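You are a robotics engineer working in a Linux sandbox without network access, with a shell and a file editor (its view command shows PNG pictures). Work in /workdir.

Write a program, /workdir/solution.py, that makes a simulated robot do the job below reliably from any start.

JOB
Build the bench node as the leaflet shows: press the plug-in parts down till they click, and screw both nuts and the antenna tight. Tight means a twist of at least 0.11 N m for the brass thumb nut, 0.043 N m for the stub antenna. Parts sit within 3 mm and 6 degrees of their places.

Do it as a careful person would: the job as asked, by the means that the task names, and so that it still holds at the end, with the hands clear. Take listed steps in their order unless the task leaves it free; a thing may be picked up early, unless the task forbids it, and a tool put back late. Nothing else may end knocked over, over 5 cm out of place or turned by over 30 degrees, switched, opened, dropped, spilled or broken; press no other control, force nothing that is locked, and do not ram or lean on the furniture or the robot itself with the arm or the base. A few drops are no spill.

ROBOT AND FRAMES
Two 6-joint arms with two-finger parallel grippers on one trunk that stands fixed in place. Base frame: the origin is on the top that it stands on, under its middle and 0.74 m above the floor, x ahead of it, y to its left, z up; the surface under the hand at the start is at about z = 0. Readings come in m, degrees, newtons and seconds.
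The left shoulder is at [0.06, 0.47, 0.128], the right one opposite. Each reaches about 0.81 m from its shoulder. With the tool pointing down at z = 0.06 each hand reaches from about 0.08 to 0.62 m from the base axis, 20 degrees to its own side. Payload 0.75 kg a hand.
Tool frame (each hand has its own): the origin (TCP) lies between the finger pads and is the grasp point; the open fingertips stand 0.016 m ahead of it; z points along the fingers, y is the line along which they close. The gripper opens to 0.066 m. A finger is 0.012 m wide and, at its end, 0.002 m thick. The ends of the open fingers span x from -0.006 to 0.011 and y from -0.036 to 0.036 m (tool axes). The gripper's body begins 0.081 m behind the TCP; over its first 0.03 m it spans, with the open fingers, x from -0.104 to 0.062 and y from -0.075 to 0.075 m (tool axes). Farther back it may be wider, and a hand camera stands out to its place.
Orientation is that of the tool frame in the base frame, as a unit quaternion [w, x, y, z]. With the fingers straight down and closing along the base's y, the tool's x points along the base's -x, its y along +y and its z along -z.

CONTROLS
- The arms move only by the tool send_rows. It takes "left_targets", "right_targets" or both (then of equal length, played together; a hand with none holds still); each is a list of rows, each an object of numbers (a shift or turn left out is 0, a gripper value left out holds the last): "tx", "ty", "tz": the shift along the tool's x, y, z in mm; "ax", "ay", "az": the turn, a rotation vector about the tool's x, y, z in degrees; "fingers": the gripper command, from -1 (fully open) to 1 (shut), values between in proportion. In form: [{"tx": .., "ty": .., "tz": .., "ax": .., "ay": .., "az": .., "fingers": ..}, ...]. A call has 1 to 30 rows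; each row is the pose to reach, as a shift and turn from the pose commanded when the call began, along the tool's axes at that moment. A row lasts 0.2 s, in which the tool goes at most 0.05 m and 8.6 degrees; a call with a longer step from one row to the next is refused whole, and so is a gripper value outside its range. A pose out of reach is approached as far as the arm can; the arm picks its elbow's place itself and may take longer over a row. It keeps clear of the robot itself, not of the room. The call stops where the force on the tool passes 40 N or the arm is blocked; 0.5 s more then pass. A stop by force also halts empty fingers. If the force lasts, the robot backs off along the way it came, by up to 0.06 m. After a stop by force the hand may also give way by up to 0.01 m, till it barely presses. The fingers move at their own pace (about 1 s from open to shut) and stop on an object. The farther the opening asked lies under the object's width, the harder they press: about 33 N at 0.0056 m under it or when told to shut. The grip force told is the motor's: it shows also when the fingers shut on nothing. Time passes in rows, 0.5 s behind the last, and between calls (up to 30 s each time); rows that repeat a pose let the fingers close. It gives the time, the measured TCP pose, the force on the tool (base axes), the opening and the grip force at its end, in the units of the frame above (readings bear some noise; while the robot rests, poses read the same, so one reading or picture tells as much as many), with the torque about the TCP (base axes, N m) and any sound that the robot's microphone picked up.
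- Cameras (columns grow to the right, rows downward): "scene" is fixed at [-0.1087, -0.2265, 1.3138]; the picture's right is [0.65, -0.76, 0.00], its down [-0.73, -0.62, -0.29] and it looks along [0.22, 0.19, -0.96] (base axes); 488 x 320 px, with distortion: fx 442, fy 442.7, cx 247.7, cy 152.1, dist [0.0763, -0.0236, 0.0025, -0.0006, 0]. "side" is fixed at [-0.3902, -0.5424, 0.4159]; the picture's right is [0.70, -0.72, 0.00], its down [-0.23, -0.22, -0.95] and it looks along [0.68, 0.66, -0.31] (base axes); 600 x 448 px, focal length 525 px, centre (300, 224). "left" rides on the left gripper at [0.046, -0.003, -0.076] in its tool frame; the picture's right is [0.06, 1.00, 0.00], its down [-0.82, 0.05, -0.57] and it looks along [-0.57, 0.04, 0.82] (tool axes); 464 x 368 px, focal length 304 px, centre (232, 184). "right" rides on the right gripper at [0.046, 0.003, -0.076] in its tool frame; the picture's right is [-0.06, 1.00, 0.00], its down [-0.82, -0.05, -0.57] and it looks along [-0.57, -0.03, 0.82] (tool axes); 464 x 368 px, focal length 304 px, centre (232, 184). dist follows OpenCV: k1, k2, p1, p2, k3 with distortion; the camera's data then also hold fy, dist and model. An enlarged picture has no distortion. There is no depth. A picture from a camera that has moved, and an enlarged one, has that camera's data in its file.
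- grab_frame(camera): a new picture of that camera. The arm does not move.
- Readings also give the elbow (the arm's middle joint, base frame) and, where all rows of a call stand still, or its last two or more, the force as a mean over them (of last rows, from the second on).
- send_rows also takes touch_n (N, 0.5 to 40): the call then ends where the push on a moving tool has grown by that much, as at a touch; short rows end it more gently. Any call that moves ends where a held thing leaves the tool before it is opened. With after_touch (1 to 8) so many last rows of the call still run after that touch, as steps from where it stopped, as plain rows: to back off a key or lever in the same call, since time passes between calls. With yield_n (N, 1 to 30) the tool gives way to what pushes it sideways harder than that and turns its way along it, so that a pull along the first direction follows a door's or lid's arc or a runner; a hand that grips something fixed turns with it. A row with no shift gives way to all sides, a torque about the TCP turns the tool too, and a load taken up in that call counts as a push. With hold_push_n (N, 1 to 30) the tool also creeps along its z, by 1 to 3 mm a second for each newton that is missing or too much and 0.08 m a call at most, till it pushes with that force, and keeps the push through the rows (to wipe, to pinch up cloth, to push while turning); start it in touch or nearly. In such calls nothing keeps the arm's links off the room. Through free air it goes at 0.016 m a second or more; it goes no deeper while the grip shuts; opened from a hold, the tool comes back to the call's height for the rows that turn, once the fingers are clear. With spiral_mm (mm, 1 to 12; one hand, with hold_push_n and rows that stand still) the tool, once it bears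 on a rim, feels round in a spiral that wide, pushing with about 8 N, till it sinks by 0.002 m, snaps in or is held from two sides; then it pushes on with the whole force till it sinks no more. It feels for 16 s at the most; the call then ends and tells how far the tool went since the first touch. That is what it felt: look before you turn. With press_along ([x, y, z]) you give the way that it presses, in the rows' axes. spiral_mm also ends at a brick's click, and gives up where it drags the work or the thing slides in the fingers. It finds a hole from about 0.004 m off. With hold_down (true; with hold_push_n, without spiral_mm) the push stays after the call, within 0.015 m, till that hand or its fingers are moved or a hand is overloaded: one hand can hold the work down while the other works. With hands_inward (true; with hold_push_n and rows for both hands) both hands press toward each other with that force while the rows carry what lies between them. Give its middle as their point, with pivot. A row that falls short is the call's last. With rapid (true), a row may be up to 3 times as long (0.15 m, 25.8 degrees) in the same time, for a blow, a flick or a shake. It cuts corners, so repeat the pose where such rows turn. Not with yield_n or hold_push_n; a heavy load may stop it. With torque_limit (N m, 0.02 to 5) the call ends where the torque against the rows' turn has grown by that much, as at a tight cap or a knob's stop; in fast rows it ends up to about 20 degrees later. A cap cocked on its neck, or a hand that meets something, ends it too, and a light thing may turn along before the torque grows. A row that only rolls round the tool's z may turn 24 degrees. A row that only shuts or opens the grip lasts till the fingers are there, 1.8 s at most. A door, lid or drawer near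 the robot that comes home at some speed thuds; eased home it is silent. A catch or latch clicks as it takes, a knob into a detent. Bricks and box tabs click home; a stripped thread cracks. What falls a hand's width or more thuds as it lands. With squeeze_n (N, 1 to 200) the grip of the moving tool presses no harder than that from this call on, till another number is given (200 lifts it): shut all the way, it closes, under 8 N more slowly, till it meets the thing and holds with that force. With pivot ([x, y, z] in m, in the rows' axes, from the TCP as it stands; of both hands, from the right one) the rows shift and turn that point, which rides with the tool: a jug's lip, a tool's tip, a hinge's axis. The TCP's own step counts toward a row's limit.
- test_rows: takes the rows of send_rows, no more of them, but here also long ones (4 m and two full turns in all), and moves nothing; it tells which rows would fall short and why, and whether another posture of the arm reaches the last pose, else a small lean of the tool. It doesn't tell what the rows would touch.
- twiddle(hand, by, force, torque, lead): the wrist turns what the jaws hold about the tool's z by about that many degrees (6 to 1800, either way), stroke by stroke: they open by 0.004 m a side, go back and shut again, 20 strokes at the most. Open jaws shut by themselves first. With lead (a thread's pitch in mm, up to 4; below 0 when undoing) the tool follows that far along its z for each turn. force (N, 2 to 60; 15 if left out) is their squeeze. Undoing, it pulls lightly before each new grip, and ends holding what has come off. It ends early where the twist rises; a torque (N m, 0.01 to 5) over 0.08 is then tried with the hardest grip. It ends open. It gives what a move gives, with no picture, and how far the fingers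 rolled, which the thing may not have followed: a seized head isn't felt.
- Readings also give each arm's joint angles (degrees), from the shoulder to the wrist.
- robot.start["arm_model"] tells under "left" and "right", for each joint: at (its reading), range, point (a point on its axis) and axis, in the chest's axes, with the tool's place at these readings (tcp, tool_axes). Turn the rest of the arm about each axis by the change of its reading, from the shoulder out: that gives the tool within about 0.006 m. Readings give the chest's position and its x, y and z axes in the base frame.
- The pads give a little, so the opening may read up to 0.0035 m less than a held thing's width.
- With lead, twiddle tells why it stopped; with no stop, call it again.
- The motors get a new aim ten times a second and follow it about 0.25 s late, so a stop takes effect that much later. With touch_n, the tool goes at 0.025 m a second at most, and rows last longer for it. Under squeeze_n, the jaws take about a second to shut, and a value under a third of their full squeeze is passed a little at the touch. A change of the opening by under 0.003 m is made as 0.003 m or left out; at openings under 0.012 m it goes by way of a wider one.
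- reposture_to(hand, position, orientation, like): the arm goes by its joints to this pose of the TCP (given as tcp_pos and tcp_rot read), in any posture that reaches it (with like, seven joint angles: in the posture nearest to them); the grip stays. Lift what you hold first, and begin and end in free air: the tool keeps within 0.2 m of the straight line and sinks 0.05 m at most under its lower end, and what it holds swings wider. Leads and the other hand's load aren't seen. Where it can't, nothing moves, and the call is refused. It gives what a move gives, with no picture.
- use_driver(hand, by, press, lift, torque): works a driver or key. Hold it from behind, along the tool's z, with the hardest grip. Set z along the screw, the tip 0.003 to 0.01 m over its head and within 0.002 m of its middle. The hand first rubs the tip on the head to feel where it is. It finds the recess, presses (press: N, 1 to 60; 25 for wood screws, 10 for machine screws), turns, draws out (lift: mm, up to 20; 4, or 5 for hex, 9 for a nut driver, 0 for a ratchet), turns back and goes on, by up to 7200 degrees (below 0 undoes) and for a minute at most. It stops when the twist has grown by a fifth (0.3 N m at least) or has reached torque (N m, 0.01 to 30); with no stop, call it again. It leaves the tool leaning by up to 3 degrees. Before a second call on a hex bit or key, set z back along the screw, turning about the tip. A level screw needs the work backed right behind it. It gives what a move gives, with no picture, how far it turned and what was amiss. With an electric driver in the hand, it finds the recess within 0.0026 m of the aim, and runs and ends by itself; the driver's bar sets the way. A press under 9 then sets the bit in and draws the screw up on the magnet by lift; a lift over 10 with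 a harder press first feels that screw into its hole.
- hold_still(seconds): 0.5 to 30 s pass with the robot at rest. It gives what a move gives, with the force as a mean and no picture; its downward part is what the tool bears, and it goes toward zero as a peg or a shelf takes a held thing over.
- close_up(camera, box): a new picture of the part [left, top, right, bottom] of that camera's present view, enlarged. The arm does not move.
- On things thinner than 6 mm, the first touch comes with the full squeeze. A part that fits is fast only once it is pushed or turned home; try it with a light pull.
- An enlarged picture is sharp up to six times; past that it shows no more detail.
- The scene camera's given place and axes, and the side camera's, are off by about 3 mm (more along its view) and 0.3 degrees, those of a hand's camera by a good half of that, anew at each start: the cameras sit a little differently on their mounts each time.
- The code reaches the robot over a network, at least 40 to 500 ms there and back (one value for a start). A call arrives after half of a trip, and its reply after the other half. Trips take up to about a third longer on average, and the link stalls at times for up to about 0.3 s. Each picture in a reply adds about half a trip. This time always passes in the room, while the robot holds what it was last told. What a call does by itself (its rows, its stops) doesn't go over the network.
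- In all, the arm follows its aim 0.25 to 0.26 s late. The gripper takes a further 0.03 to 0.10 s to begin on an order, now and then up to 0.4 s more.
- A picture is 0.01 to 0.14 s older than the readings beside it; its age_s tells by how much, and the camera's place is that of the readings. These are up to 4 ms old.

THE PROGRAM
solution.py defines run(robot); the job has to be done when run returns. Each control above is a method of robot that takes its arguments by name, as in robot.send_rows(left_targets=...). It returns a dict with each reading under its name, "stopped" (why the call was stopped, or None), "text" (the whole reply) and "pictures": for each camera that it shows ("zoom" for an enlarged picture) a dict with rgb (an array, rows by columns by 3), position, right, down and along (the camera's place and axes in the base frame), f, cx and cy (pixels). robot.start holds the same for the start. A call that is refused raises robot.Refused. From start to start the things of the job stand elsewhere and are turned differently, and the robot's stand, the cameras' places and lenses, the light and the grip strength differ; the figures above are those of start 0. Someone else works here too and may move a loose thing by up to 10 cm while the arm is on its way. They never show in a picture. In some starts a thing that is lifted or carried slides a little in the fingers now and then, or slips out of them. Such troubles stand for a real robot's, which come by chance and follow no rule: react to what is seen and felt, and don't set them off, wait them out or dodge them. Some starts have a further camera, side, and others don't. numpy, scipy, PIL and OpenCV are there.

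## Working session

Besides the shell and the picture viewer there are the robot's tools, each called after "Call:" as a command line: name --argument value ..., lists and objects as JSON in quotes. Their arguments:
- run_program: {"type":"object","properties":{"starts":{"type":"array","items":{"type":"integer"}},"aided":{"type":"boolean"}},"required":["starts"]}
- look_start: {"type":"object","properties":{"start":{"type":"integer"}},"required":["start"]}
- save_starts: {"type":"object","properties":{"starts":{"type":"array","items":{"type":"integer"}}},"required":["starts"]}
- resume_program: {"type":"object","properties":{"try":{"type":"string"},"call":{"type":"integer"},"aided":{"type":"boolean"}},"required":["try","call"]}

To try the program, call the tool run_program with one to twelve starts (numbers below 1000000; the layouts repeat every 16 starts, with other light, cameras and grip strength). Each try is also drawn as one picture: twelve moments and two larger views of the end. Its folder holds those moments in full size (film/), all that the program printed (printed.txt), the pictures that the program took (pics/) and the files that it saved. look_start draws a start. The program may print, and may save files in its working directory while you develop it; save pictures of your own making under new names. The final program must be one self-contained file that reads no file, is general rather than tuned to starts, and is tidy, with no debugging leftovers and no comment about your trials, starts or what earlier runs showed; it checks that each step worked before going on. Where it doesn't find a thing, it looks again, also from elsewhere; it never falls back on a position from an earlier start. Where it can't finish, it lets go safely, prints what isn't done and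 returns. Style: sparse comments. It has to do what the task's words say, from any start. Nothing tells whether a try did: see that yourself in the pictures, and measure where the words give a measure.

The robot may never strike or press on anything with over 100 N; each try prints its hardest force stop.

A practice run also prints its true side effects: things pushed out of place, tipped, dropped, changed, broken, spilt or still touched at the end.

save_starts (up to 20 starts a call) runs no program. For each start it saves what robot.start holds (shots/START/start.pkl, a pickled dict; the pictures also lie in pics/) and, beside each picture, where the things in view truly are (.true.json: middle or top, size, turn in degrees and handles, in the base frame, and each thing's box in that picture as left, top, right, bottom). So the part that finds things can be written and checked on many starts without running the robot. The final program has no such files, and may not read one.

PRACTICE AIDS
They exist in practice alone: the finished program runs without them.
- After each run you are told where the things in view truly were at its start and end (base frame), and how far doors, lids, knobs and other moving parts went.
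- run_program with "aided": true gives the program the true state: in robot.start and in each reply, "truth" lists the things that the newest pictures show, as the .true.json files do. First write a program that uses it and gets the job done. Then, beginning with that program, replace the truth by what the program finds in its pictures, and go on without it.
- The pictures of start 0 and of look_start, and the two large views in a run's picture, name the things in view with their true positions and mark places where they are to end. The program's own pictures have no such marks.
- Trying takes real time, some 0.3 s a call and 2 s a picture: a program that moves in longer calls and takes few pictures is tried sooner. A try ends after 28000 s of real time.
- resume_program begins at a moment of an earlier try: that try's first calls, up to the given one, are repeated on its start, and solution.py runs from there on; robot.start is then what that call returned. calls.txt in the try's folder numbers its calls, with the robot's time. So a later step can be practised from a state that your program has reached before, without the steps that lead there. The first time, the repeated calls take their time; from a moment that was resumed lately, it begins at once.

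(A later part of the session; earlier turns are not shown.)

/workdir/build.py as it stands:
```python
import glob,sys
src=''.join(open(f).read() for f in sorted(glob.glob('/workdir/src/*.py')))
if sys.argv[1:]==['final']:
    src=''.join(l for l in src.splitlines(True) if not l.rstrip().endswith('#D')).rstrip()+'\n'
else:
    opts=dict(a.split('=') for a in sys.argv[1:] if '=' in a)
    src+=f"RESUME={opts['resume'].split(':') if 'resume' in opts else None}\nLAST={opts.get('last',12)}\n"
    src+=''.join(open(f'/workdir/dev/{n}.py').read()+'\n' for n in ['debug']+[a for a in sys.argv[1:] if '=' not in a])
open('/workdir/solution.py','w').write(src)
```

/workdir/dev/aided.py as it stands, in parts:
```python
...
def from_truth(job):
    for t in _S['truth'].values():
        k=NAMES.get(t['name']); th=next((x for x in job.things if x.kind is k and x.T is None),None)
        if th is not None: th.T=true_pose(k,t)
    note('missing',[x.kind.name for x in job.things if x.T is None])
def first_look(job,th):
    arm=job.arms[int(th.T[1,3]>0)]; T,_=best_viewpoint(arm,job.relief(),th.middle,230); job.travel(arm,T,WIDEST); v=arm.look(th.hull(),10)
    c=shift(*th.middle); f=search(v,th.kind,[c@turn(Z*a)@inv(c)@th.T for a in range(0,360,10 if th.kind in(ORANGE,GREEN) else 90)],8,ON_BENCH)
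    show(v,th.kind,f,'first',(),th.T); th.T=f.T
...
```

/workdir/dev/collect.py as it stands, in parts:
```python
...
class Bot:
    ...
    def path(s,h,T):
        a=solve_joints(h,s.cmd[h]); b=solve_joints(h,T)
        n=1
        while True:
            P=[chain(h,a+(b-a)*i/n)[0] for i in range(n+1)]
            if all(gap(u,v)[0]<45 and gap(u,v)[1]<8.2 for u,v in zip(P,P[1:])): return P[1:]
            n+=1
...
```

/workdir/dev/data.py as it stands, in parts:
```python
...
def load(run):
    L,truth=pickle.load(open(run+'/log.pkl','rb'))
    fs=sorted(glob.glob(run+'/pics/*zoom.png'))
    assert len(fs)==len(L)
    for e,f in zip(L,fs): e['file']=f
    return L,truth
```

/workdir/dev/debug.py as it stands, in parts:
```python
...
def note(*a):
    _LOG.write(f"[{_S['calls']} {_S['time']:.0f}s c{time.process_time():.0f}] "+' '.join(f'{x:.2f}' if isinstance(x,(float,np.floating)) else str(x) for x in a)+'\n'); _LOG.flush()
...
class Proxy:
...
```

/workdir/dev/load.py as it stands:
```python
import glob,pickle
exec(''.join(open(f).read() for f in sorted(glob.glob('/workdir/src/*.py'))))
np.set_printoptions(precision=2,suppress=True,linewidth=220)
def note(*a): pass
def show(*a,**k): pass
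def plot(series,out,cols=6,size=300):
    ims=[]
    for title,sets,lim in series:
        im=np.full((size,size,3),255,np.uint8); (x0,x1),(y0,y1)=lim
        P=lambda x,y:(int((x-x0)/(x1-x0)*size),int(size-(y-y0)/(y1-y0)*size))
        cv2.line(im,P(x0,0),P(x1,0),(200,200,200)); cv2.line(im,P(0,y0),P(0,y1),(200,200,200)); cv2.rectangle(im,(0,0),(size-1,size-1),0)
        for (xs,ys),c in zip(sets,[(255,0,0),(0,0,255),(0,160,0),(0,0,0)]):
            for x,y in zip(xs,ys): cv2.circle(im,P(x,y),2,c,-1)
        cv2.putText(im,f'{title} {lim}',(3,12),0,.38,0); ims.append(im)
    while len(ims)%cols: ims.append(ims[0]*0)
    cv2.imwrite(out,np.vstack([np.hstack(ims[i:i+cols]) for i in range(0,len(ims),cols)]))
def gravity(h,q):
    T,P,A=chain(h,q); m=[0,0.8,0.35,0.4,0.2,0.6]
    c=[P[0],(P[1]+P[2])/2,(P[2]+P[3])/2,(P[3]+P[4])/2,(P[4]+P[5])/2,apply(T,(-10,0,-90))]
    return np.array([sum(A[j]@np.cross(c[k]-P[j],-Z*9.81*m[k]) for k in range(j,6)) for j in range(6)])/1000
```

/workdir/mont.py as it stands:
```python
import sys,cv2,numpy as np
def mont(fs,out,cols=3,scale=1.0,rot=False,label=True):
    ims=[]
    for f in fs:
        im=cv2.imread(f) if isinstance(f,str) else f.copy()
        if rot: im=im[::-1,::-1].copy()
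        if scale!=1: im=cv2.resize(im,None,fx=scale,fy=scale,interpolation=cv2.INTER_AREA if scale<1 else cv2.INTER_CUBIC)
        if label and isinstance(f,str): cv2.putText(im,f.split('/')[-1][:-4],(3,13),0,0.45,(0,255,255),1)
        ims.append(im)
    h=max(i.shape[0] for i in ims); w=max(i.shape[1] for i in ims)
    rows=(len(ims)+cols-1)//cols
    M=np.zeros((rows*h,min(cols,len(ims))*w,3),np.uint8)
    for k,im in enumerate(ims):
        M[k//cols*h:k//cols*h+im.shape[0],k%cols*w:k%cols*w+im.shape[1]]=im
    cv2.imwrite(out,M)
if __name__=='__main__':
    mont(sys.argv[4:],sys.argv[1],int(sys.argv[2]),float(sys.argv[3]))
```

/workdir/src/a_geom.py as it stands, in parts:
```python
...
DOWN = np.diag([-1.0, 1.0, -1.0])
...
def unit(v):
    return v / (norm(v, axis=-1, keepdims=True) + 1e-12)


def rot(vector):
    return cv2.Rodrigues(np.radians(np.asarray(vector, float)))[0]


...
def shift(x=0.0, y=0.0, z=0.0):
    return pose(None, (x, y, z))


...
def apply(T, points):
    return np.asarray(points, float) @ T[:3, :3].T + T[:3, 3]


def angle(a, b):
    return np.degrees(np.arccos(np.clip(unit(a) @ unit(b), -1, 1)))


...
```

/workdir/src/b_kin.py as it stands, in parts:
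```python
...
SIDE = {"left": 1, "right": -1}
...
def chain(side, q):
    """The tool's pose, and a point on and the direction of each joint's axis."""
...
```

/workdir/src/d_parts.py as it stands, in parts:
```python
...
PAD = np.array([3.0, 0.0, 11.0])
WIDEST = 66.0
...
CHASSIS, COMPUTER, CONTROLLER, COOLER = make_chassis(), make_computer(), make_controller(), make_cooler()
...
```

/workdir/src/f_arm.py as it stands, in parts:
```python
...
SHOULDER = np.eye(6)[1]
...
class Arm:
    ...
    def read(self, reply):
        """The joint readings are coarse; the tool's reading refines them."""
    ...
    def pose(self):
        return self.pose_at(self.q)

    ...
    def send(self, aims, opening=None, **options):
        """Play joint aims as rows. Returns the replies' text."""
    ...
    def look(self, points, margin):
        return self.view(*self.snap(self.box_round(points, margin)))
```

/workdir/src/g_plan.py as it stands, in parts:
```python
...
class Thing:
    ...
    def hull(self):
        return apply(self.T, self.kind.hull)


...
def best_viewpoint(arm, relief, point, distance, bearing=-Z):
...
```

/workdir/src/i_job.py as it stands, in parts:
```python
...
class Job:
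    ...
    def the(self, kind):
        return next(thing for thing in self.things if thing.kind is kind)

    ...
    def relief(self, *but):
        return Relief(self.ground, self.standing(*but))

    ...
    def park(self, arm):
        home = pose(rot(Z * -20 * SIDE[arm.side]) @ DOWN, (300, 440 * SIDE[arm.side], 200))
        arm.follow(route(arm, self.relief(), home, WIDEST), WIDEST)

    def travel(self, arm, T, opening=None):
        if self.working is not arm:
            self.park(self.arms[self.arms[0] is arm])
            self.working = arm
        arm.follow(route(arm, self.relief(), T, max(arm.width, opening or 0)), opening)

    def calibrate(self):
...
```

```bash
cd /workdir && grep -B3 -A1 "hover" runs/014_start5/log.txt | grep "poise\|dip\|hover" | cut -c1-110 | awk '/poise/{l=$0;next} /hover/{print l} {print}' | head -18; awk '$1>=66 && $1<=112' runs/014_start5/trace.txt | sed 's/ st .*//' | tr -s ' ' | cut -c1-170 | head -24; tail -1 runs/014_start5/trace.txt | sed 's/.* st//'; tail -1 runs/014_start1/trace.txt | sed 's/.* st//'; cat dev/data.py; cat dev/bundle.py | cut -c1-200
```

```text
[80 189s c4]    poise 4 [ 0.12 -0.38] 2.28 0.54
[80 189s c4] hover [0.01 0.   2.16] [ 0.23  0.12 -0.02] [ 3.2 -7.2 -1.1]
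[82 191s c4] dip [-1.12 -0.64  0.06] [-0.5  3.   2.2]
[98 206s c4]    poise 10 [0.14 0.24] 1.11 0.30
[98 206s c4] hover [ 0.48 -0.08  1.11] [-0.23  0.18 -0.12] [-0.6  0.1 -1.2]
[100 208s c4] dip [0.89 0.2  0.12] [-1.7  2.6  3.1]
[107 214s c4]    poise 1 [0.   0.15] 2.62 0.15
[107 214s c4] hover [0.62 0.15 2.75] [-0.22 -0.18 -0.11] [ 2.1 -7.4 -0.2]
[109 216s c4] dip [ 0.13 -0.77  0.39] [-1.3  1.8  3.6]
[118 224s c5]    poise 3 [-0.22  0.18] 3.82 0.30
[118 224s c5] hover [0.8  0.48 3.85] [-0.36  0.19 -0.07] [ 0.9 -2.  -2.6]
[120 226s c5] dip [1.36 0.64 0.27] [0.5 2.8 1.5]
[152 265s c5]    poise 2 [-0.24  0.08] 2.92 0.30
[152 265s c5] hover [0.61 0.48 2.93] [-0.   -0.21 -0.06] [ 2.6 -7.9 -0.2]
[154 267s c5] dip [-0.15  0.17 -1.83] [-1.7  5.5  2.8]
[197 323s c6]    poise 1 [ 0.13 -0.03] 2.13 0.62
[197 323s c6] hover [-0.36 -0.06  2.13] [-0.3  -0.01  0.24] [-2.4 -5.3  0.3]
[199 324s c6] dip [-0.45 -0.4  -0.4 ] [-0.6 -1.2  2.8]
66 l d [0. 0.07 0. 0. 0. 0. ] way [0 1 0 0 0 0] err [ 0. -0.06 0.01 0. -0. 0. ] mm [ 0.05 -0.03 0.35]
68 l d [ 0. -3.66 -3.18 0.07 6.84 -0.15] way [ 0 -1 -1 1 1 -1] err [-0.04 0.14 0.08 -0.09 -0.13 -0.15] mm [-0.59 -0.11 -1.39]
70 l d [ -0.55 32.63 -61.04 -0.15 27.35 2.44] way [-1 1 -1 -1 1 1] err [ 0.01 0.42 -0.52 -0.04 0.22 -0.12] mm [ 0.27 -0.69 -1.42]
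74 l d [ -9.76 -9.48 22.25 0.78 -13.13 -10.16] way [-1 -1 1 1 -1 -1] err [ 0.1 0.02 0.41 0. -0.32 0.14] mm [ 0.71 0.99 -2.35]
75 l d [-0.1 0.83 1.39 -0.01 -2.32 -0.11] way [-1 1 1 0 -1 -1] err [ 0.11 -0.15 0.29 -0.08 -0.1 0.11] mm [ 0.45 1.01 -0.07]
77 l d [-0.08 0.49 -0.4 0. 0. 0. ] way [-1 1 -1 0 0 0] err [ 0.07 0.12 -0.22 -0. 0.07 -0. ] mm [ 0.84 -0.39 -0.02]
78 l d [-0.07 -0.08 0.15 0. 0. 0. ] way [-1 -1 1 0 0 0] err [-0.03 0.07 -0.04 0.08 -0.17 -0.11] mm [ 0.25 -0.69 -0.39]
79 l d [ 0. -0.16 0.2 0. 0. 0. ] way [ 0 -1 1 0 0 0] err [-0.01 0.14 -0.18 -0. 0.02 -0. ] mm [ 0.08 -0.62 -0.39]
80 l d [ 0. -0.13 0.17 0. 0. 0. ] way [ 0 -1 1 0 0 0] err [-0. 0.07 -0.07 0.04 0.18 -0. ] mm [-0.04 0.43 -0.29]
82 l d [0. 0.45 0. 0. 0. 0. ] way [ 0 1 1 0 -1 0] err [-0.01 -0.5 0.5 -0.03 -0.31 -0. ] mm [-0.34 0.52 2.08]
83 l d [0. 0.35 0. 0. 0. 0. ] way [ 0 1 -1 0 1 0] err [-0. -0.31 -0.02 0. 0. -0. ] mm [ 0.17 -0.54 3.01]
84 l d [0. 0.32 0. 0. 0. 0. ] way [0 1 0 0 0 0] err [-0. -0.32 -0.01 -0. -0.01 -0. ] mm [ 0.14 -0.51 3.01]
87 l d [ 0.05 -0.8 0.44 -0.07 -0.58 0.06] way [ 1 -1 1 -1 -1 1] err [-0.02 -0.11 0.3 0.05 -0.1 -0.05] mm [-0.32 0.92 -0.58]
89 l d [ 0. 0.46 -0.43 0. 0. 0. ] way [ 0 1 -1 0 0 0] err [-0. -0.43 0.41 -0.17 -0.32 0.01] mm [-0.69 0.02 1.87]
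90 l d [ 0.08 0.26 -0.11 0. 0. 0. ] way [ 1 1 -1 0 0 0] err [-0.07 -0.19 0.12 -0.01 -0.08 0.08] mm [-0.63 -0.2 1.15]
91 l d [ 0.07 0.15 -0.05 0. 0. 0. ] way [ 1 1 -1 0 0 0] err [-0.06 -0.14 0.04 0. -0.01 0. ] mm [-0.53 -0.22 1.14]
92 l d [0.06 0. 0. 0. 0. 0. ] way [1 0 0 0 0 0] err [-0.06 0.04 -0.27 0.01 0.32 0. ] mm [-0.46 -0.24 1.03]
93 l d [ 0.05 0.27 -0.05 0. 0. 0. ] way [ 1 1 -1 0 0 0] err [ 0.05 -0.18 0.03 -0. -0.32 0.1 ] mm [ 0.78 -1.08 1.54]
94 l d [-0.05 0. 0.25 0. 0. 0. ] way [-1 0 1 0 0 0] err [ 0.06 -0.01 -0.05 -0.01 -0.01 0. ] mm [ 0.59 -0.09 0.34]
95 l d [-0.06 0. 0.05 0. 0. 0. ] way [-1 0 1 0 0 0] err [ 0.05 -0. 0.13 -0.01 0.1 -0. ] mm [ 0.13 1.09 -0.66]
96 l d [-0.05 0. -0.22 0. 0. 0. ] way [-1 0 -1 0 0 0] err [-0.1 0.01 0. 0.01 -0.21 -0.07] mm [-0.57 -0.96 -0.08]
97 l d [0.09 0. 0.19 0. 0. 0. ] way [1 0 1 0 0 0] err [ 0.03 -0.01 0.21 -0.1 -0.11 0.19] mm [-0.26 0.57 -0.96]
98 l d [ 0. 0. -0.12 0. 0. 0. ] way [ 0 0 -1 0 0 0] err [-0.01 0. 0.13 -0.02 -0.19 -0. ] mm [-0.15 -0.12 -0.68]
100 l d [0. 0.45 0. 0. 0. 0. ] way [ 0 1 -1 0 1 0] err [ 0.03 -0.25 -0.17 -0.06 0.01 0.01] mm [ 0.46 -1.08 3.22]
 [ 0.06 -0.35 -0.36 -0.1  -0.2  -0.01  1.55  1.04  1.77  1.55  1.68  1.51]
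 [-0.02 -0.22  0.52 -0.19 -0.34 -0.03  1.31  1.11  1.83  0.99  0.95  1.61]
import pickle,glob,cv2,numpy as np
def load(run):
    L,truth=pickle.load(open(run+'/log.pkl','rb'))
    fs=sorted(glob.glob(run+'/pics/*zoom.png'))
    assert len(fs)==len(L)
    for e,f in zip(L,fs): e['file']=f
    return L,truth
import sys; sys.path.insert(0,'/workdir/dev')
from pm import *
import pickle
from mont import mont
def edge_table(S):
    E=np.concatenate([s.edges for s in S]); sid=np.concatenate([[i]*len(s.edges) for i,s in enumerate(S)]); return E,sid
def refine(name,views,Ts,fixed=(),iters=5,reaches=(6,5,4,3,3),others=None,sig=1.5,loose=None):
    fn,p=M[name]; keys=[k for k in p if k not in fixed]; p0=dict(p)
    for it in range(iters):
        S=fn(p); E,sid=edge_table(S); D=[]
        for k in keys:
            q=P(p); q[k]+=0.004; E2,s2=edge_table(fn(q)); d=np.zeros((len(E),2,3))
            for i in np.unique(sid):
                a=np.flatnonzero(sid==i); b=E2[s2==i]
                if len(b)==len(a) and np.allclose(b[:,:6],E[a,:6]): continue
                b=np.r_[b[:,:6],b[:,[3,4,5,0,1,2]]]
                m=np.abs(E[a,None,:6]-b[None]).sum(2); j=m.argmin(1)
                d[a]=np.where((m.min(1)<0.1)[:,None],(b[j]-E[a,:6])/0.004,0).reshape(-1,2,3)
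            D.append(d)
        D=np.array(D); n=len(keys)
        H=np.eye(n)/sig**2; g=np.array([p0[k]-p[k] for k in keys])/sig**2; sup=[]
        for vi,v in enumerate(views):
            oth=others[vi] if others else ()
            f=fit([v],S,Ts[vi],(reaches[it],3),oth,loose=loose or (10,10,10,6,6,6)); T=Ts[vi]=f.T; sup.append(f.support)
            pts,at,nr,w,a,b=v.edges(S,T,oth,3); off,cl=v.steps(at,nr,a,b,reaches[it])
            wd=reaches[it]*0.45
            merit=cl/(1+(off/wd)**2)**2; j=merit.argmax(1); r=np.arange(len(j)); off=off[r,j]; w=w*merit[r,j]/3
            A=E[:,:3];B=E[:,3:6]-A
            t=np.clip(((pts[:,None]-A)*B).sum(2)/(B*B).sum(1),0,1)
            e=norm(pts[:,None]-A-t[...,None]*B,axis=2).argmin(1); t=t[r,e][:,None]
            Pw=apply(T,pts); dep=apply(inv(v.T),Pw)[:,2:]
            pull=np.c_[nr*v.f,-(nr*(at-v.centre)).sum(1)]/dep@v.T[:3,:3].T
            Jp=np.c_[pull,np.radians(np.cross(Pw-T[:3,3],pull))]
            Jk=((D[:,e,0]*(1-t)+D[:,e,1]*t)*(pull@T[:3,:3])).sum(2).T
            Hpp=(Jp.T*w)@Jp+np.diag(1/np.square(loose or (10,10,10,6,6,6.))); Hkp=(Jk.T*w)@Jp
            H+=(Jk.T*w)@Jk-Hkp@np.linalg.solve(Hpp,Hkp.T); g+=(Jk.T*w)@off-Hkp@np.linalg.solve(Hpp,(Jp.T*w)@off)
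        d=np.clip(np.linalg.solve(H,g)*1.3,-1,1); sd=np.sqrt(np.diag(np.linalg.inv(H)))
        for k,x in zip(keys,d): p[k]=float(p[k]+x)
        for k in p:
            if k in('fl','rl','pl','cl','ul','c','ac','sc'): p[k]=max(p[k],0.15)
    print(name,len(views),'support',np.round(np.median(sup),2),' '.join(f'{k}={p[k]:.2f}'+('?' if s>0.12 else '') for k,s in zip(keys,sd)))
    try: J=json.load(open('/workdir/dev/params.json'))
    except: J={}
    J[name]=dict(p); json.dump(J,open('/workdir/dev/params.json','w'))
    return Ts
FIX={'node':('f',),'four-pole':('f','H'),'three-pole':('f','H'),'radio':('f','sy','lh'),'clip-in':('f','s','H'),'chip':('sx','H'),'nylon':('r',),'brass':('r','H'),'stub':('H','r')}
if __name__=='__main__':
    D=pickle.load(open('/workdir/dev/poses.pkl','rb'))
    for name in sys.argv[1:]:
        fs=[f for f,(n,T,s) in D.items() if n==name]; med=np.median([D[f][2] for f in fs]); fs=[f for f in fs if D[f][2]>0.8*med]
        Ts=refine(name,[mkview(f) for f in fs],[D[f][1] for f in fs],FIX.get(name,()))
```

```bash
cd /workdir && cat > dev/x6.py <<'EOF'
exec(open('/workdir/dev/aided.py').read().split('def run(')[0])
def run(robot):
    job=Job(Proxy(robot)); rng=np.random.default_rng(1); D=[]
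    for a in job.arms: job.park(a)
    job.robot.grab_frame(camera='scene'); from_truth(job)
    def rec(arm,tag,aims):
        D.append(dict(side=arm.side,tag=tag,aims=np.array(aims),q=arm.q.copy(),t=arm.reply['time'],force=arm.force.copy())); pickle.dump(D,open('data.pkl','wb'))
    try:
        arm=job.arms[int(robot.start['right_tcp_pos'][0]<0.3)]
        job.travel(arm,pose(rot(Z*-40*SIDE[arm.side])@DOWN,(250,80*SIDE[arm.side],130)),WIDEST)
        home=arm.aim; band=np.array([.25,1.1,.55,.25,.35,.3])
        for n in range(6):
            aim=home+rng.uniform(-1,1,6)*band
            arm.send([aim+1.25*(-1)**(k//2)*(1-k/30)*band for k in range(20)]+[aim]); rec(arm,'dither',[aim])
            for k in range(5): arm.send([aim]*2); rec(arm,'zero',[aim])
            for d in (.5,.5,.5,.3,.3,-1.5,-1.5,-.5,-.3,2.8,.3):
                new=aim+SHOULDER*d; arm.send([aim+(new-aim)*s for s in(.33,.66,1,1)]); aim=new; rec(arm,f'j2 {d}',[aim])
        job.calibrate(); th=job.the(CHASSIS); first_look(job,th); V=[]
        for arm in job.arms:
          for az in range(0,360,45):
            for el in (35,55):
                b=-rot(Z*az)@rot(Y*-el)@X; T,c=best_viewpoint(arm,job.relief(),th.middle,190,b)
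                if T is None: continue
                s=unit(th.middle-apply(T@arm.eye,(0,0,0)))
                if angle(s,b)>14: continue
                job.travel(arm,T,WIDEST); v=arm.look(th.hull(),4); V.append((v.rgb.astype(np.uint8),v.T,v.f,v.centre,v.bench,arm.pose,'all'))
                for P in ([(-68,-40,0),(-30,-10,45)],[(0,10,0),(68,40,15)]):
                    v=arm.look(apply(th.T,P),6); V.append((v.rgb.astype(np.uint8),v.T,v.f,v.centre,v.bench,arm.pose,'part'))
        pickle.dump((V,th.T),open('views.pkl','wb'))
    except Exception: note(traceback.format_exc())
EOF
python3 build.py x6
```

```text
(no output)
```

Call:
run_program --starts '[1]' --aided true

```text
start 1: the program ran to its end; ended at 382 s after 219 calls; force stops 0; side effects: none; picture: runs/015_start1/film.png
truly, at the start (base frame, m): node chassis middle [0.254, -0.097, 0.021], turned 99.0 degrees; computer board middle [0.237, 0.062, 0.031], turned -70.0 degrees; controller board middle [0.11, 0.099, 0.008], turned -74.0 degrees; nylon spacer middle [0.332, 0.217, 0.01], turned -58.0 degrees; nylon spacer middle [0.131, -0.164, 0.01], turned 33.0 degrees; chip cooler middle [0.121, -0.05, 0.008], turned 50.0 degrees; brass thumb nut middle [0.265, -0.236, 0.008], turned 30.0 degrees; brass thumb nut middle [0.174, -0.201, 0.008], turned 111.0 degrees; four-pole plug middle [0.129, -0.12, 0.006], turned -163.0 degrees; three-pole plug middle [0.465, -0.243, 0.006], turned 24.0 degrees; radio module middle [0.169, -0.404, 0.01], turned 99.0 degrees; clip-in fan middle [0.414, 0.038, 0.01], turned -1.0 degrees; stub antenna middle [0.359, -0.26, 0.033], turned 96.0 degrees; board rest middle [0.235, 0.067, 0.011], turned -70.0 degrees; board rest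 middle [0.335, 0.08, 0.011], turned -90.0 degrees; peg block middle [0.351, -0.182, 0.008], turned -84.0 degrees
truly, at the end (base frame, m): node chassis middle [0.254, -0.097, 0.021], turned 99.0 degrees; computer board middle [0.237, 0.062, 0.031], turned -70.0 degrees; controller board middle [0.11, 0.099, 0.008], turned -74.0 degrees; nylon spacer middle [0.332, 0.217, 0.01], turned -58.0 degrees; nylon spacer middle [0.131, -0.164, 0.01], turned 33.0 degrees; chip cooler middle [0.121, -0.05, 0.008], turned 50.0 degrees; brass thumb nut middle [0.265, -0.236, 0.008], turned 30.0 degrees; brass thumb nut middle [0.174, -0.201, 0.008], turned 111.0 degrees; four-pole plug middle [0.129, -0.12, 0.006], turned -163.0 degrees; three-pole plug middle [0.465, -0.243, 0.006], turned 24.0 degrees; radio module middle [0.169, -0.404, 0.01], turned 99.0 degrees; clip-in fan middle [0.414, 0.038, 0.01], turned -1.0 degrees; stub antenna middle [0.359, -0.26, 0.033], turned 96.0 degrees; board rest middle [0.235, 0.067, 0.011], turned -70.0 degrees; board rest middle [0.335, 0.08, 0.011], turned -90.0 degrees; scrap tray middle [0.27, -0.515, 0.014], turned -90.0 degrees
```

```bash
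cd /workdir && cat > /tmp/a.py <<'EOF'
exec(open('/workdir/dev/load.py').read())
import sys; sys.path.insert(0,'/workdir')
from mont import mont
D=pickle.load(open('/workdir/runs/015_start1/data.pkl','rb'))
for i in range(1,52):
    e,p=D[i],D[i-1]; print(f"{e['tag']:8s}",e['q']-p['q'],(chain('right',e['q'])[0]@shift(*PAD)-chain('right',p['q'])[0]@shift(*PAD))[:3,3].round(1),e['force'].round(0))
V,T=pickle.load(open('/workdir/runs/015_start1/views.pkl','rb')); print(len(V),[int(np.degrees(np.arcsin(-unit(T[:3,3]-v[1][:3,3])[2]))) for v in V[::3]])
mont([v[0][...,::-1] for v in V[:12]],'/tmp/m.png',4)
EOF
python3 /tmp/a.py
```

```text
zero     [ 0.   -0.03  0.06  0.   -0.02  0.  ] [-0.1 -0.2 -0.1] [1. 3. 0.]
zero     [-0.    0.01  0.    0.   -0.    0.  ] [-0.  -0.  -0.1] [1. 2. 0.]
zero     [ 0.   -0.04  0.03  0.   -0.    0.  ] [-0.1 -0.1  0.1] [1. 2. 0.]
zero     [ 0.01 -0.    0.    0.    0.    0.  ] [-0.1  0.  -0. ] [1. 2. 0.]
zero     [-0.   -0.    0.01 -0.    0.01 -0.  ] [ 0.  -0.1 -0. ] [ 1.  2. -0.]
j2 0.5   [0. 0. 0. 0. 0. 0.] [0. 0. 0.] [0. 2. 1.]
j2 0.5   [-0.01  0.01  0.01  0.17  0.02  0.01] [-0.5  0.1 -0.1] [-2. -3.  0.]
j2 0.5   [ 0.01  0.39 -0.03  0.   -0.02 -0.1 ] [-0.   0.1 -2.9] [-0. -1.  2.]
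j2 0.3   [-0.    0.29  0.05 -0.01 -0.03 -0.01] [-0.1 -0.3 -2.5] [-1. -1.  1.]
j2 0.3   [-0.    0.27 -0.   -0.02  0.01  0.  ] [ 0.  -0.2 -2. ] [-1. -2.  2.]
j2 -1.5  [-0.    0.02 -0.04  0.02  0.05 -0.  ] [-0.1  0.   0. ] [-1. -1. -1.]
j2 -1.5  [ 0.03 -0.52 -0.03  0.01  0.09  0.01] [-0.2  0.2  4.1] [ 1.  2. -2.]
j2 -0.5  [-0.02 -0.59  0.01 -0.   -0.01  0.  ] [0.2 0.2 4.4] [ 2.  4. -1.]
j2 -0.3  [ 0.01 -0.44  0.02 -0.02 -0.01  0.  ] [0.  0.1 3.3] [ 1.  4. -1.]
j2 2.8   [-0.02  0.65  0.01  0.01 -0.07 -0.  ] [ 0.1 -0.  -5. ] [-1. -2. -0.]
j2 0.3   [-0.    0.46 -0.04  0.01  0.05  0.03] [-0.1 -0.1 -3.3] [-2. -3.  0.]
dither   [ 0.12 -1.56  0.41 -0.6   0.35 -0.13] [ 0.  -3.   9.9] [0. 2. 0.]
zero     [-0.   -0.    0.01 -0.    0.01 -0.  ] [ 0.  -0.1 -0. ] [ 1.  2. -0.]
zero     [ 0.   -0.01 -0.   -0.    0.   -0.  ] [0.  0.  0.1] [1. 2. 0.]
zero     [-0.   -0.    0.01 -0.    0.01 -0.  ] [ 0.  -0.1 -0. ] [ 1.  2. -0.]
zero     [ 0.01 -0.04  0.03  0.   -0.01  0.  ] [-0.1 -0.1  0.1] [1. 2. 0.]
zero     [-0.   -0.01  0.   -0.    0.01 -0.  ] [ 0.  -0.1  0.1] [ 1.  2. -0.]
j2 0.5   [-0.02 -0.01 -0.01  0.03 -0.05  0.02] [0.1 0.2 0.1] [-2. -3. -1.]
j2 0.5   [-0.01  0.01  0.01  0.16 -0.06 -0.01] [-0.4  0.4 -0.1] [-0. -0.  1.]
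j2 0.5   [ 0.01  0.42 -0.03 -0.09 -0.02  0.01] [ 0.3 -0.  -3.1] [-1. -3. -1.]
j2 0.3   [-0.01  0.14  0.06 -0.   -0.12 -0.  ] [ 0.1  0.  -1.4] [-0. -0.  2.]
j2 0.3   [ 0.    0.33  0.02 -0.01 -0.01 -0.03] [-0.1 -0.2 -2.6] [-1. -3. -0.]
j2 -1.5  [ 0.    0.03 -0.07  0.02  0.22 -0.  ] [-0.3 -0.4  0.1] [ 1. -2. -1.]
j2 -1.5  [ 0.02 -0.79 -0.01 -0.01 -0.01  0.03] [0.1 0.4 6.1] [3. 6. 0.]
j2 -0.5  [-0.01 -0.51  0.04 -0.   -0.06 -0.  ] [0.2 0.1 3.6] [2. 4. 0.]
j2 -0.3  [-0.01 -0.04 -0.04 -0.    0.05 -0.  ] [0.1 0.  0.5] [-0.  3. -2.]
j2 2.8   [ 0.01  0.34  0.    0.01 -0.   -0.03] [-0.1 -0.  -2.6] [-0. -3.  0.]
j2 0.3   [-0.02  0.29  0.02 -0.01 -0.17 -0.  ] [ 0.4  0.3 -2.3] [-0. -1.  0.]
dither   [-0.29  0.56 -0.34  0.23 -0.31 -0.07] [ 2.3  1.8 -2.6] [ 0.  1. -1.]
zero     [ 0.   -0.   -0.01  0.   -0.    0.  ] [-0.   0.1  0.1] [ 0.  0. -0.]
zero     [ 0.   -0.01 -0.   -0.    0.   -0.  ] [0.  0.  0.1] [ 1.  0. -0.]
zero     [0. 0. 0. 0. 0. 0.] [0. 0. 0.] [ 0.  0. -0.]
zero     [ 0.02 -0.01 -0.01 -0.01 -0.01  0.01] [-0.   0.1  0.1] [0. 0. 0.]
zero     [-0.01 -0.01  0.    0.02 -0.01 -0.  ] [0.  0.1 0. ] [ 0.  1. -0.]
j2 0.5   [-0.    0.    0.01 -0.   -0.08 -0.  ] [ 0.1  0.2 -0.1] [1. 2. 2.]
j2 0.5   [ 0.    0.02  0.02  0.05 -0.   -0.04] [-0.3 -0.  -0.2] [-1. -2.  0.]
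j2 0.5   [-0.02  0.42  0.01  0.01  0.01  0.03] [-0.  -0.3 -3.3] [-1. -1.  1.]
j2 0.3   [-0.01  0.34  0.01  0.02  0.   -0.  ] [-0.1 -0.2 -2.6] [-1. -2.  1.]
j2 0.3   [ 0.    0.38 -0.01 -0.03  0.09 -0.01] [-0.1 -0.4 -2.8] [-2. -3.  0.]
j2 -1.5  [ 0.04 -0.    0.01 -0.09  0.1  -0.01] [-0.1 -0.4  0. ] [ 2.  2. -1.]
j2 -1.5  [ 0.01 -0.8  -0.02  0.01  0.1   0.  ] [-0.1  0.1  6.1] [ 2.  2. -2.]
j2 -0.5  [ 0.04 -0.43 -0.   -0.01 -0.    0.01] [-0.1  0.3  3.3] [ 1.  3. -2.]
j2 -0.3  [ 0.01 -0.4   0.01  0.02 -0.07 -0.  ] [0.  0.4 3. ] [3. 4. 0.]
j2 2.8   [-0.04  0.32  0.2   0.09 -0.32 -0.01] [ 0.   0.1 -3.4] [-1. -2.  0.]
j2 0.3   [-0.02  0.41 -0.01 -0.01  0.09 -0.  ] [-0.  -0.5 -3.1] [-1. -2. -0.]
dither   [-0.06 -1.32  0.52 -0.17  0.34  0.52] [-0.6 -3.5  7.4] [ 0.  1. -1.]
54 [40, 54, 41, 54, 65, 39, 54, 41, 54, 39, 54, 63, 40, 55, 41, 55, 46, 57]
```

View /tmp/m.png

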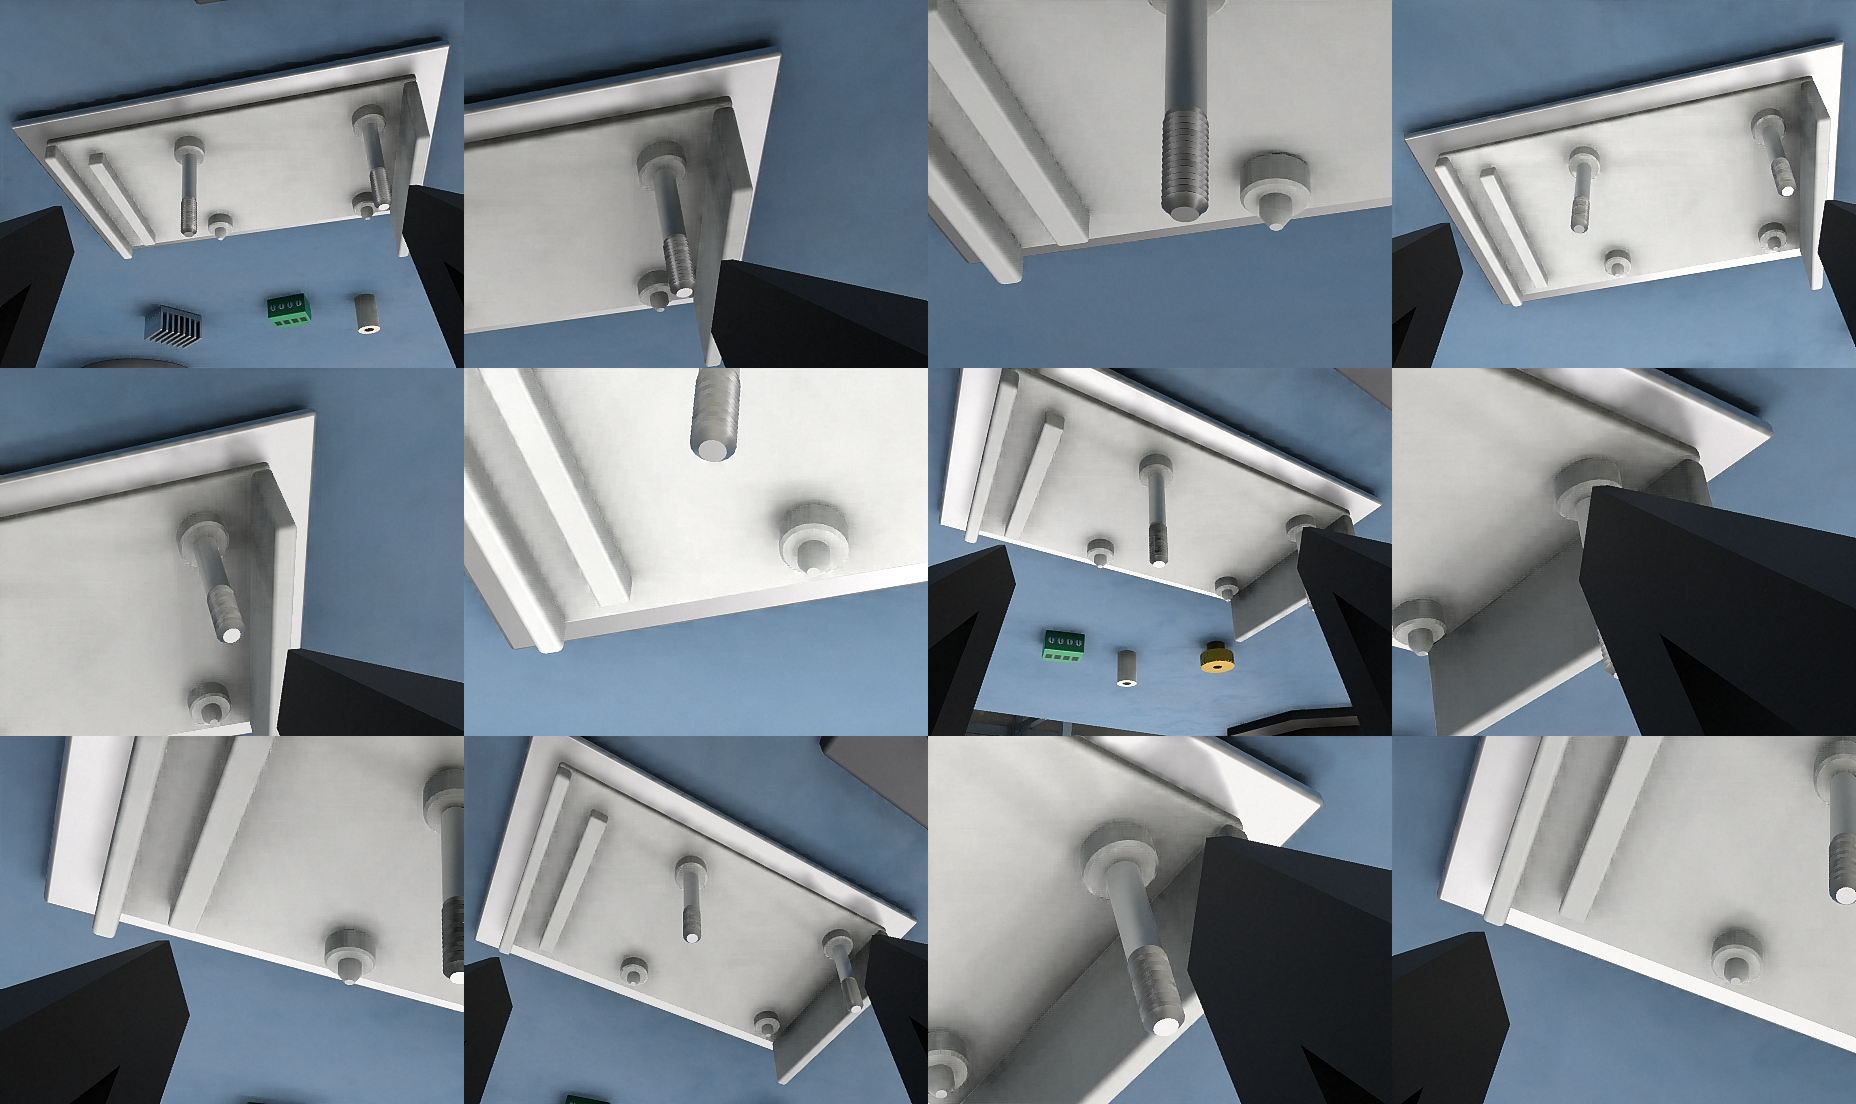

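```bash
cd /workdir && ls -la . src dev runs && wc -l src/*.py dev/*.py && cat build.py
```

```text
.:
total 128
drwxr-xr-x  9 agent agent  4096 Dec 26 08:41 .
drwxr-xr-x 22 root  root   4096 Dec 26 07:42 ..
-rw-r--r--  1 agent agent   555 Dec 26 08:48 build.py
drwxr-xr-x  2 agent agent  4096 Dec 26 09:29 dev
-rw-r--r--  1 agent agent   847 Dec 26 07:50 mont.py
drwxr-xr-x  3 agent agent  4096 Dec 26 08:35 old
drwxr-xr-x  2 agent agent  4096 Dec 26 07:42 pics
drwxr-xr-x 27 agent agent  4096 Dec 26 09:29 runs
drwxr-xr-x 18 agent agent  4096 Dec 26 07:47 shots
-rw-r--r--  1 agent agent 75414 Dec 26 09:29 solution.py
drwxr-xr-x  2 agent agent  4096 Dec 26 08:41 src
drwxr-xr-x  3 agent agent  4096 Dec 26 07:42 start0
-rw-r--r--  1 agent agent   553 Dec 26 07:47 truthtab.py

dev:
total 276
drwxr-xr-x 2 agent agent   4096 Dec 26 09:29 .
drwxr-xr-x 9 agent agent   4096 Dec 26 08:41 ..
-rw-r--r-- 1 agent agent   2173 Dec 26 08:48 aided.py
-rw-r--r-- 1 agent agent   2559 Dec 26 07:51 base0.py
-rw-r--r-- 1 agent agent   3241 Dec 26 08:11 bundle.py
-rw-r--r-- 1 agent agent   4716 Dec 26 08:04 collect.py
-rw-r--r-- 1 agent agent    233 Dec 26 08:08 data.py
-rw-r--r-- 1 agent agent   3096 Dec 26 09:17 debug.py
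-rw-r--r-- 1 agent agent    724 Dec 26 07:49 e1.py
-rw-r--r-- 1 agent agent   1440 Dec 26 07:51 e2.py
-rw-r--r-- 1 agent agent    826 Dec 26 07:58 e3.py
-rw-r--r-- 1 agent agent   4273 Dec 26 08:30 fing.py
-rw-r--r-- 1 agent agent   2410 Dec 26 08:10 init_poses.py
-rw-r--r-- 1 agent agent 104422 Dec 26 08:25 keepout.pkl
-rw-r--r-- 1 agent agent   1430 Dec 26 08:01 kin0.py
-rw-r--r-- 1 agent agent   2927 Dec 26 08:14 kinid.py
-rw-r--r-- 1 agent agent   1182 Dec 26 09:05 load.py
-rw-r--r-- 1 agent agent   4399 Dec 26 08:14 params.json
-rw-r--r-- 1 agent agent   5675 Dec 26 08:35 pm.py
-rw-r--r-- 1 agent agent  42536 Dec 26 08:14 poses.pkl
-rw-r--r-- 1 agent agent    931 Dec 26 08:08 rectify.py
-rw-r--r-- 1 agent agent   1030 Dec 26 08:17 stiff.py
-rw-r--r-- 1 agent agent   1962 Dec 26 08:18 x1.py
-rw-r--r-- 1 agent agent    702 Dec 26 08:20 x1a.py
-rw-r--r-- 1 agent agent   1150 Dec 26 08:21 x2.py
-rw-r--r-- 1 agent agent   1164 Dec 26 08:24 x2a.py
-rw-r--r-- 1 agent agent   1041 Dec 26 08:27 x3.py
-rw-r--r-- 1 agent agent   1850 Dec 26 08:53 x4.py
-rw-r--r-- 1 agent agent   1371 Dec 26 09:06 x5.py
-rw-r--r-- 1 agent agent   1947 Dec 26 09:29 x6.py

runs:
total 108
drwxr-xr-x 27 agent agent 4096 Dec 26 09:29 .
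drwxr-xr-x  9 agent agent 4096 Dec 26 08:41 ..
drwxr-xr-x  4 agent agent 4096 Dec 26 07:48 002_start0
drwxr-xr-x  4 agent agent 4096 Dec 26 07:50 003_start0
drwxr-xr-x  4 agent agent 4096 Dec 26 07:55 004_start0
drwxr-xr-x  4 agent agent 4096 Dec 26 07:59 005_start0
drwxr-xr-x  4 agent agent 4096 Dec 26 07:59 005_start1
drwxr-xr-x  4 agent agent 4096 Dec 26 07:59 005_start2
drwxr-xr-x  4 agent agent 4096 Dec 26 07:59 005_start3
drwxr-xr-x  4 agent agent 4096 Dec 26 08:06 006_start11
drwxr-xr-x  4 agent agent 4096 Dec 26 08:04 006_start14
drwxr-xr-x  4 agent agent 4096 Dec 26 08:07 006_start2
drwxr-xr-x  4 agent agent 4096 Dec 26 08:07 006_start8
drwxr-xr-x  4 agent agent 4096 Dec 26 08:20 007_start0
drwxr-xr-x  4 agent agent 4096 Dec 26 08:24 008_start0
drwxr-xr-x  4 agent agent 4096 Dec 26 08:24 008_start2
drwxr-xr-x  4 agent agent 4096 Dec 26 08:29 009_start0
drwxr-xr-x  5 agent agent 4096 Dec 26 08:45 010_start1
drwxr-xr-x  5 agent agent 4096 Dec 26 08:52 011_start1
drwxr-xr-x  5 agent agent 4096 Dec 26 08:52 011_start5
drwxr-xr-x  5 agent agent 4096 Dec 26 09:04 012_start1
drwxr-xr-x  5 agent agent 4096 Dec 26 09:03 012_start5
drwxr-xr-x  5 agent agent 4096 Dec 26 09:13 013_start1
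drwxr-xr-x  5 agent agent 4096 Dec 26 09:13 013_start5
drwxr-xr-x  5 agent agent 4096 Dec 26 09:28 014_start1
drwxr-xr-x  5 agent agent 4096 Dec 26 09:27 014_start5
drwxr-xr-x  5 agent agent 4096 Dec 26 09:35 015_start1

src:
total 96
drwxr-xr-x 2 agent agent  4096 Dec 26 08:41 .
drwxr-xr-x 9 agent agent  4096 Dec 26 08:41 ..
-rw-r--r-- 1 agent agent  1701 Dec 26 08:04 a_geom.py
-rw-r--r-- 1 agent agent  2690 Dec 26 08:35 b_kin.py
-rw-r--r-- 1 agent agent  7064 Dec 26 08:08 c_shape.py
-rw-r--r-- 1 agent agent 10290 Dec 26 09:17 d_parts.py
-rw-r--r-- 1 agent agent 12981 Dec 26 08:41 e_vision.py
-rw-r--r-- 1 agent agent 10858 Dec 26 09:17 f_arm.py
-rw-r--r-- 1 agent agent 10052 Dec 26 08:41 g_plan.py
-rw-r--r-- 1 agent agent  2291 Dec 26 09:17 h_sight.py
-rw-r--r-- 1 agent agent 12422 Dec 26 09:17 i_job.py
    79 src/a_geom.py
    53 src/b_kin.py
   154 src/c_shape.py
   204 src/d_parts.py
   239 src/e_vision.py
   214 src/f_arm.py
   196 src/g_plan.py
    43 src/h_sight.py
   257 src/i_job.py
    35 dev/aided.py
    55 dev/base0.py
    51 dev/bundle.py
    91 dev/collect.py
     7 dev/data.py
    52 dev/debug.py
    17 dev/e1.py
    27 dev/e2.py
    22 dev/e3.py
    67 dev/fing.py
    44 dev/init_poses.py
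    36 dev/kin0.py
    44 dev/kinid.py
    20 dev/load.py
    87 dev/pm.py
    16 dev/rectify.py
    19 dev/stiff.py
    39 dev/x1.py
    10 dev/x1a.py
    20 dev/x2.py
    21 dev/x2a.py
    18 dev/x3.py
    27 dev/x4.py
    19 dev/x5.py
    30 dev/x6.py
  2313 total
import glob,sys
src=''.join(open(f).read() for f in sorted(glob.glob('/workdir/src/*.py')))
if sys.argv[1:]==['final']:
    src=''.join(l for l in src.splitlines(True) if not l.rstrip().endswith('#D')).rstrip()+'\n'
else:
    opts=dict(a.split('=') for a in sys.argv[1:] if '=' in a)
    src+=f"RESUME={opts['resume'].split(':') if 'resume' in opts else None}\nLAST={opts.get('last',12)}\n"
    src+=''.join(open(f'/workdir/dev/{n}.py').read()+'\n' for n in ['debug']+[a for a in sys.argv[1:] if '=' not in a])
open('/workdir/solution.py','w').write(src)
```

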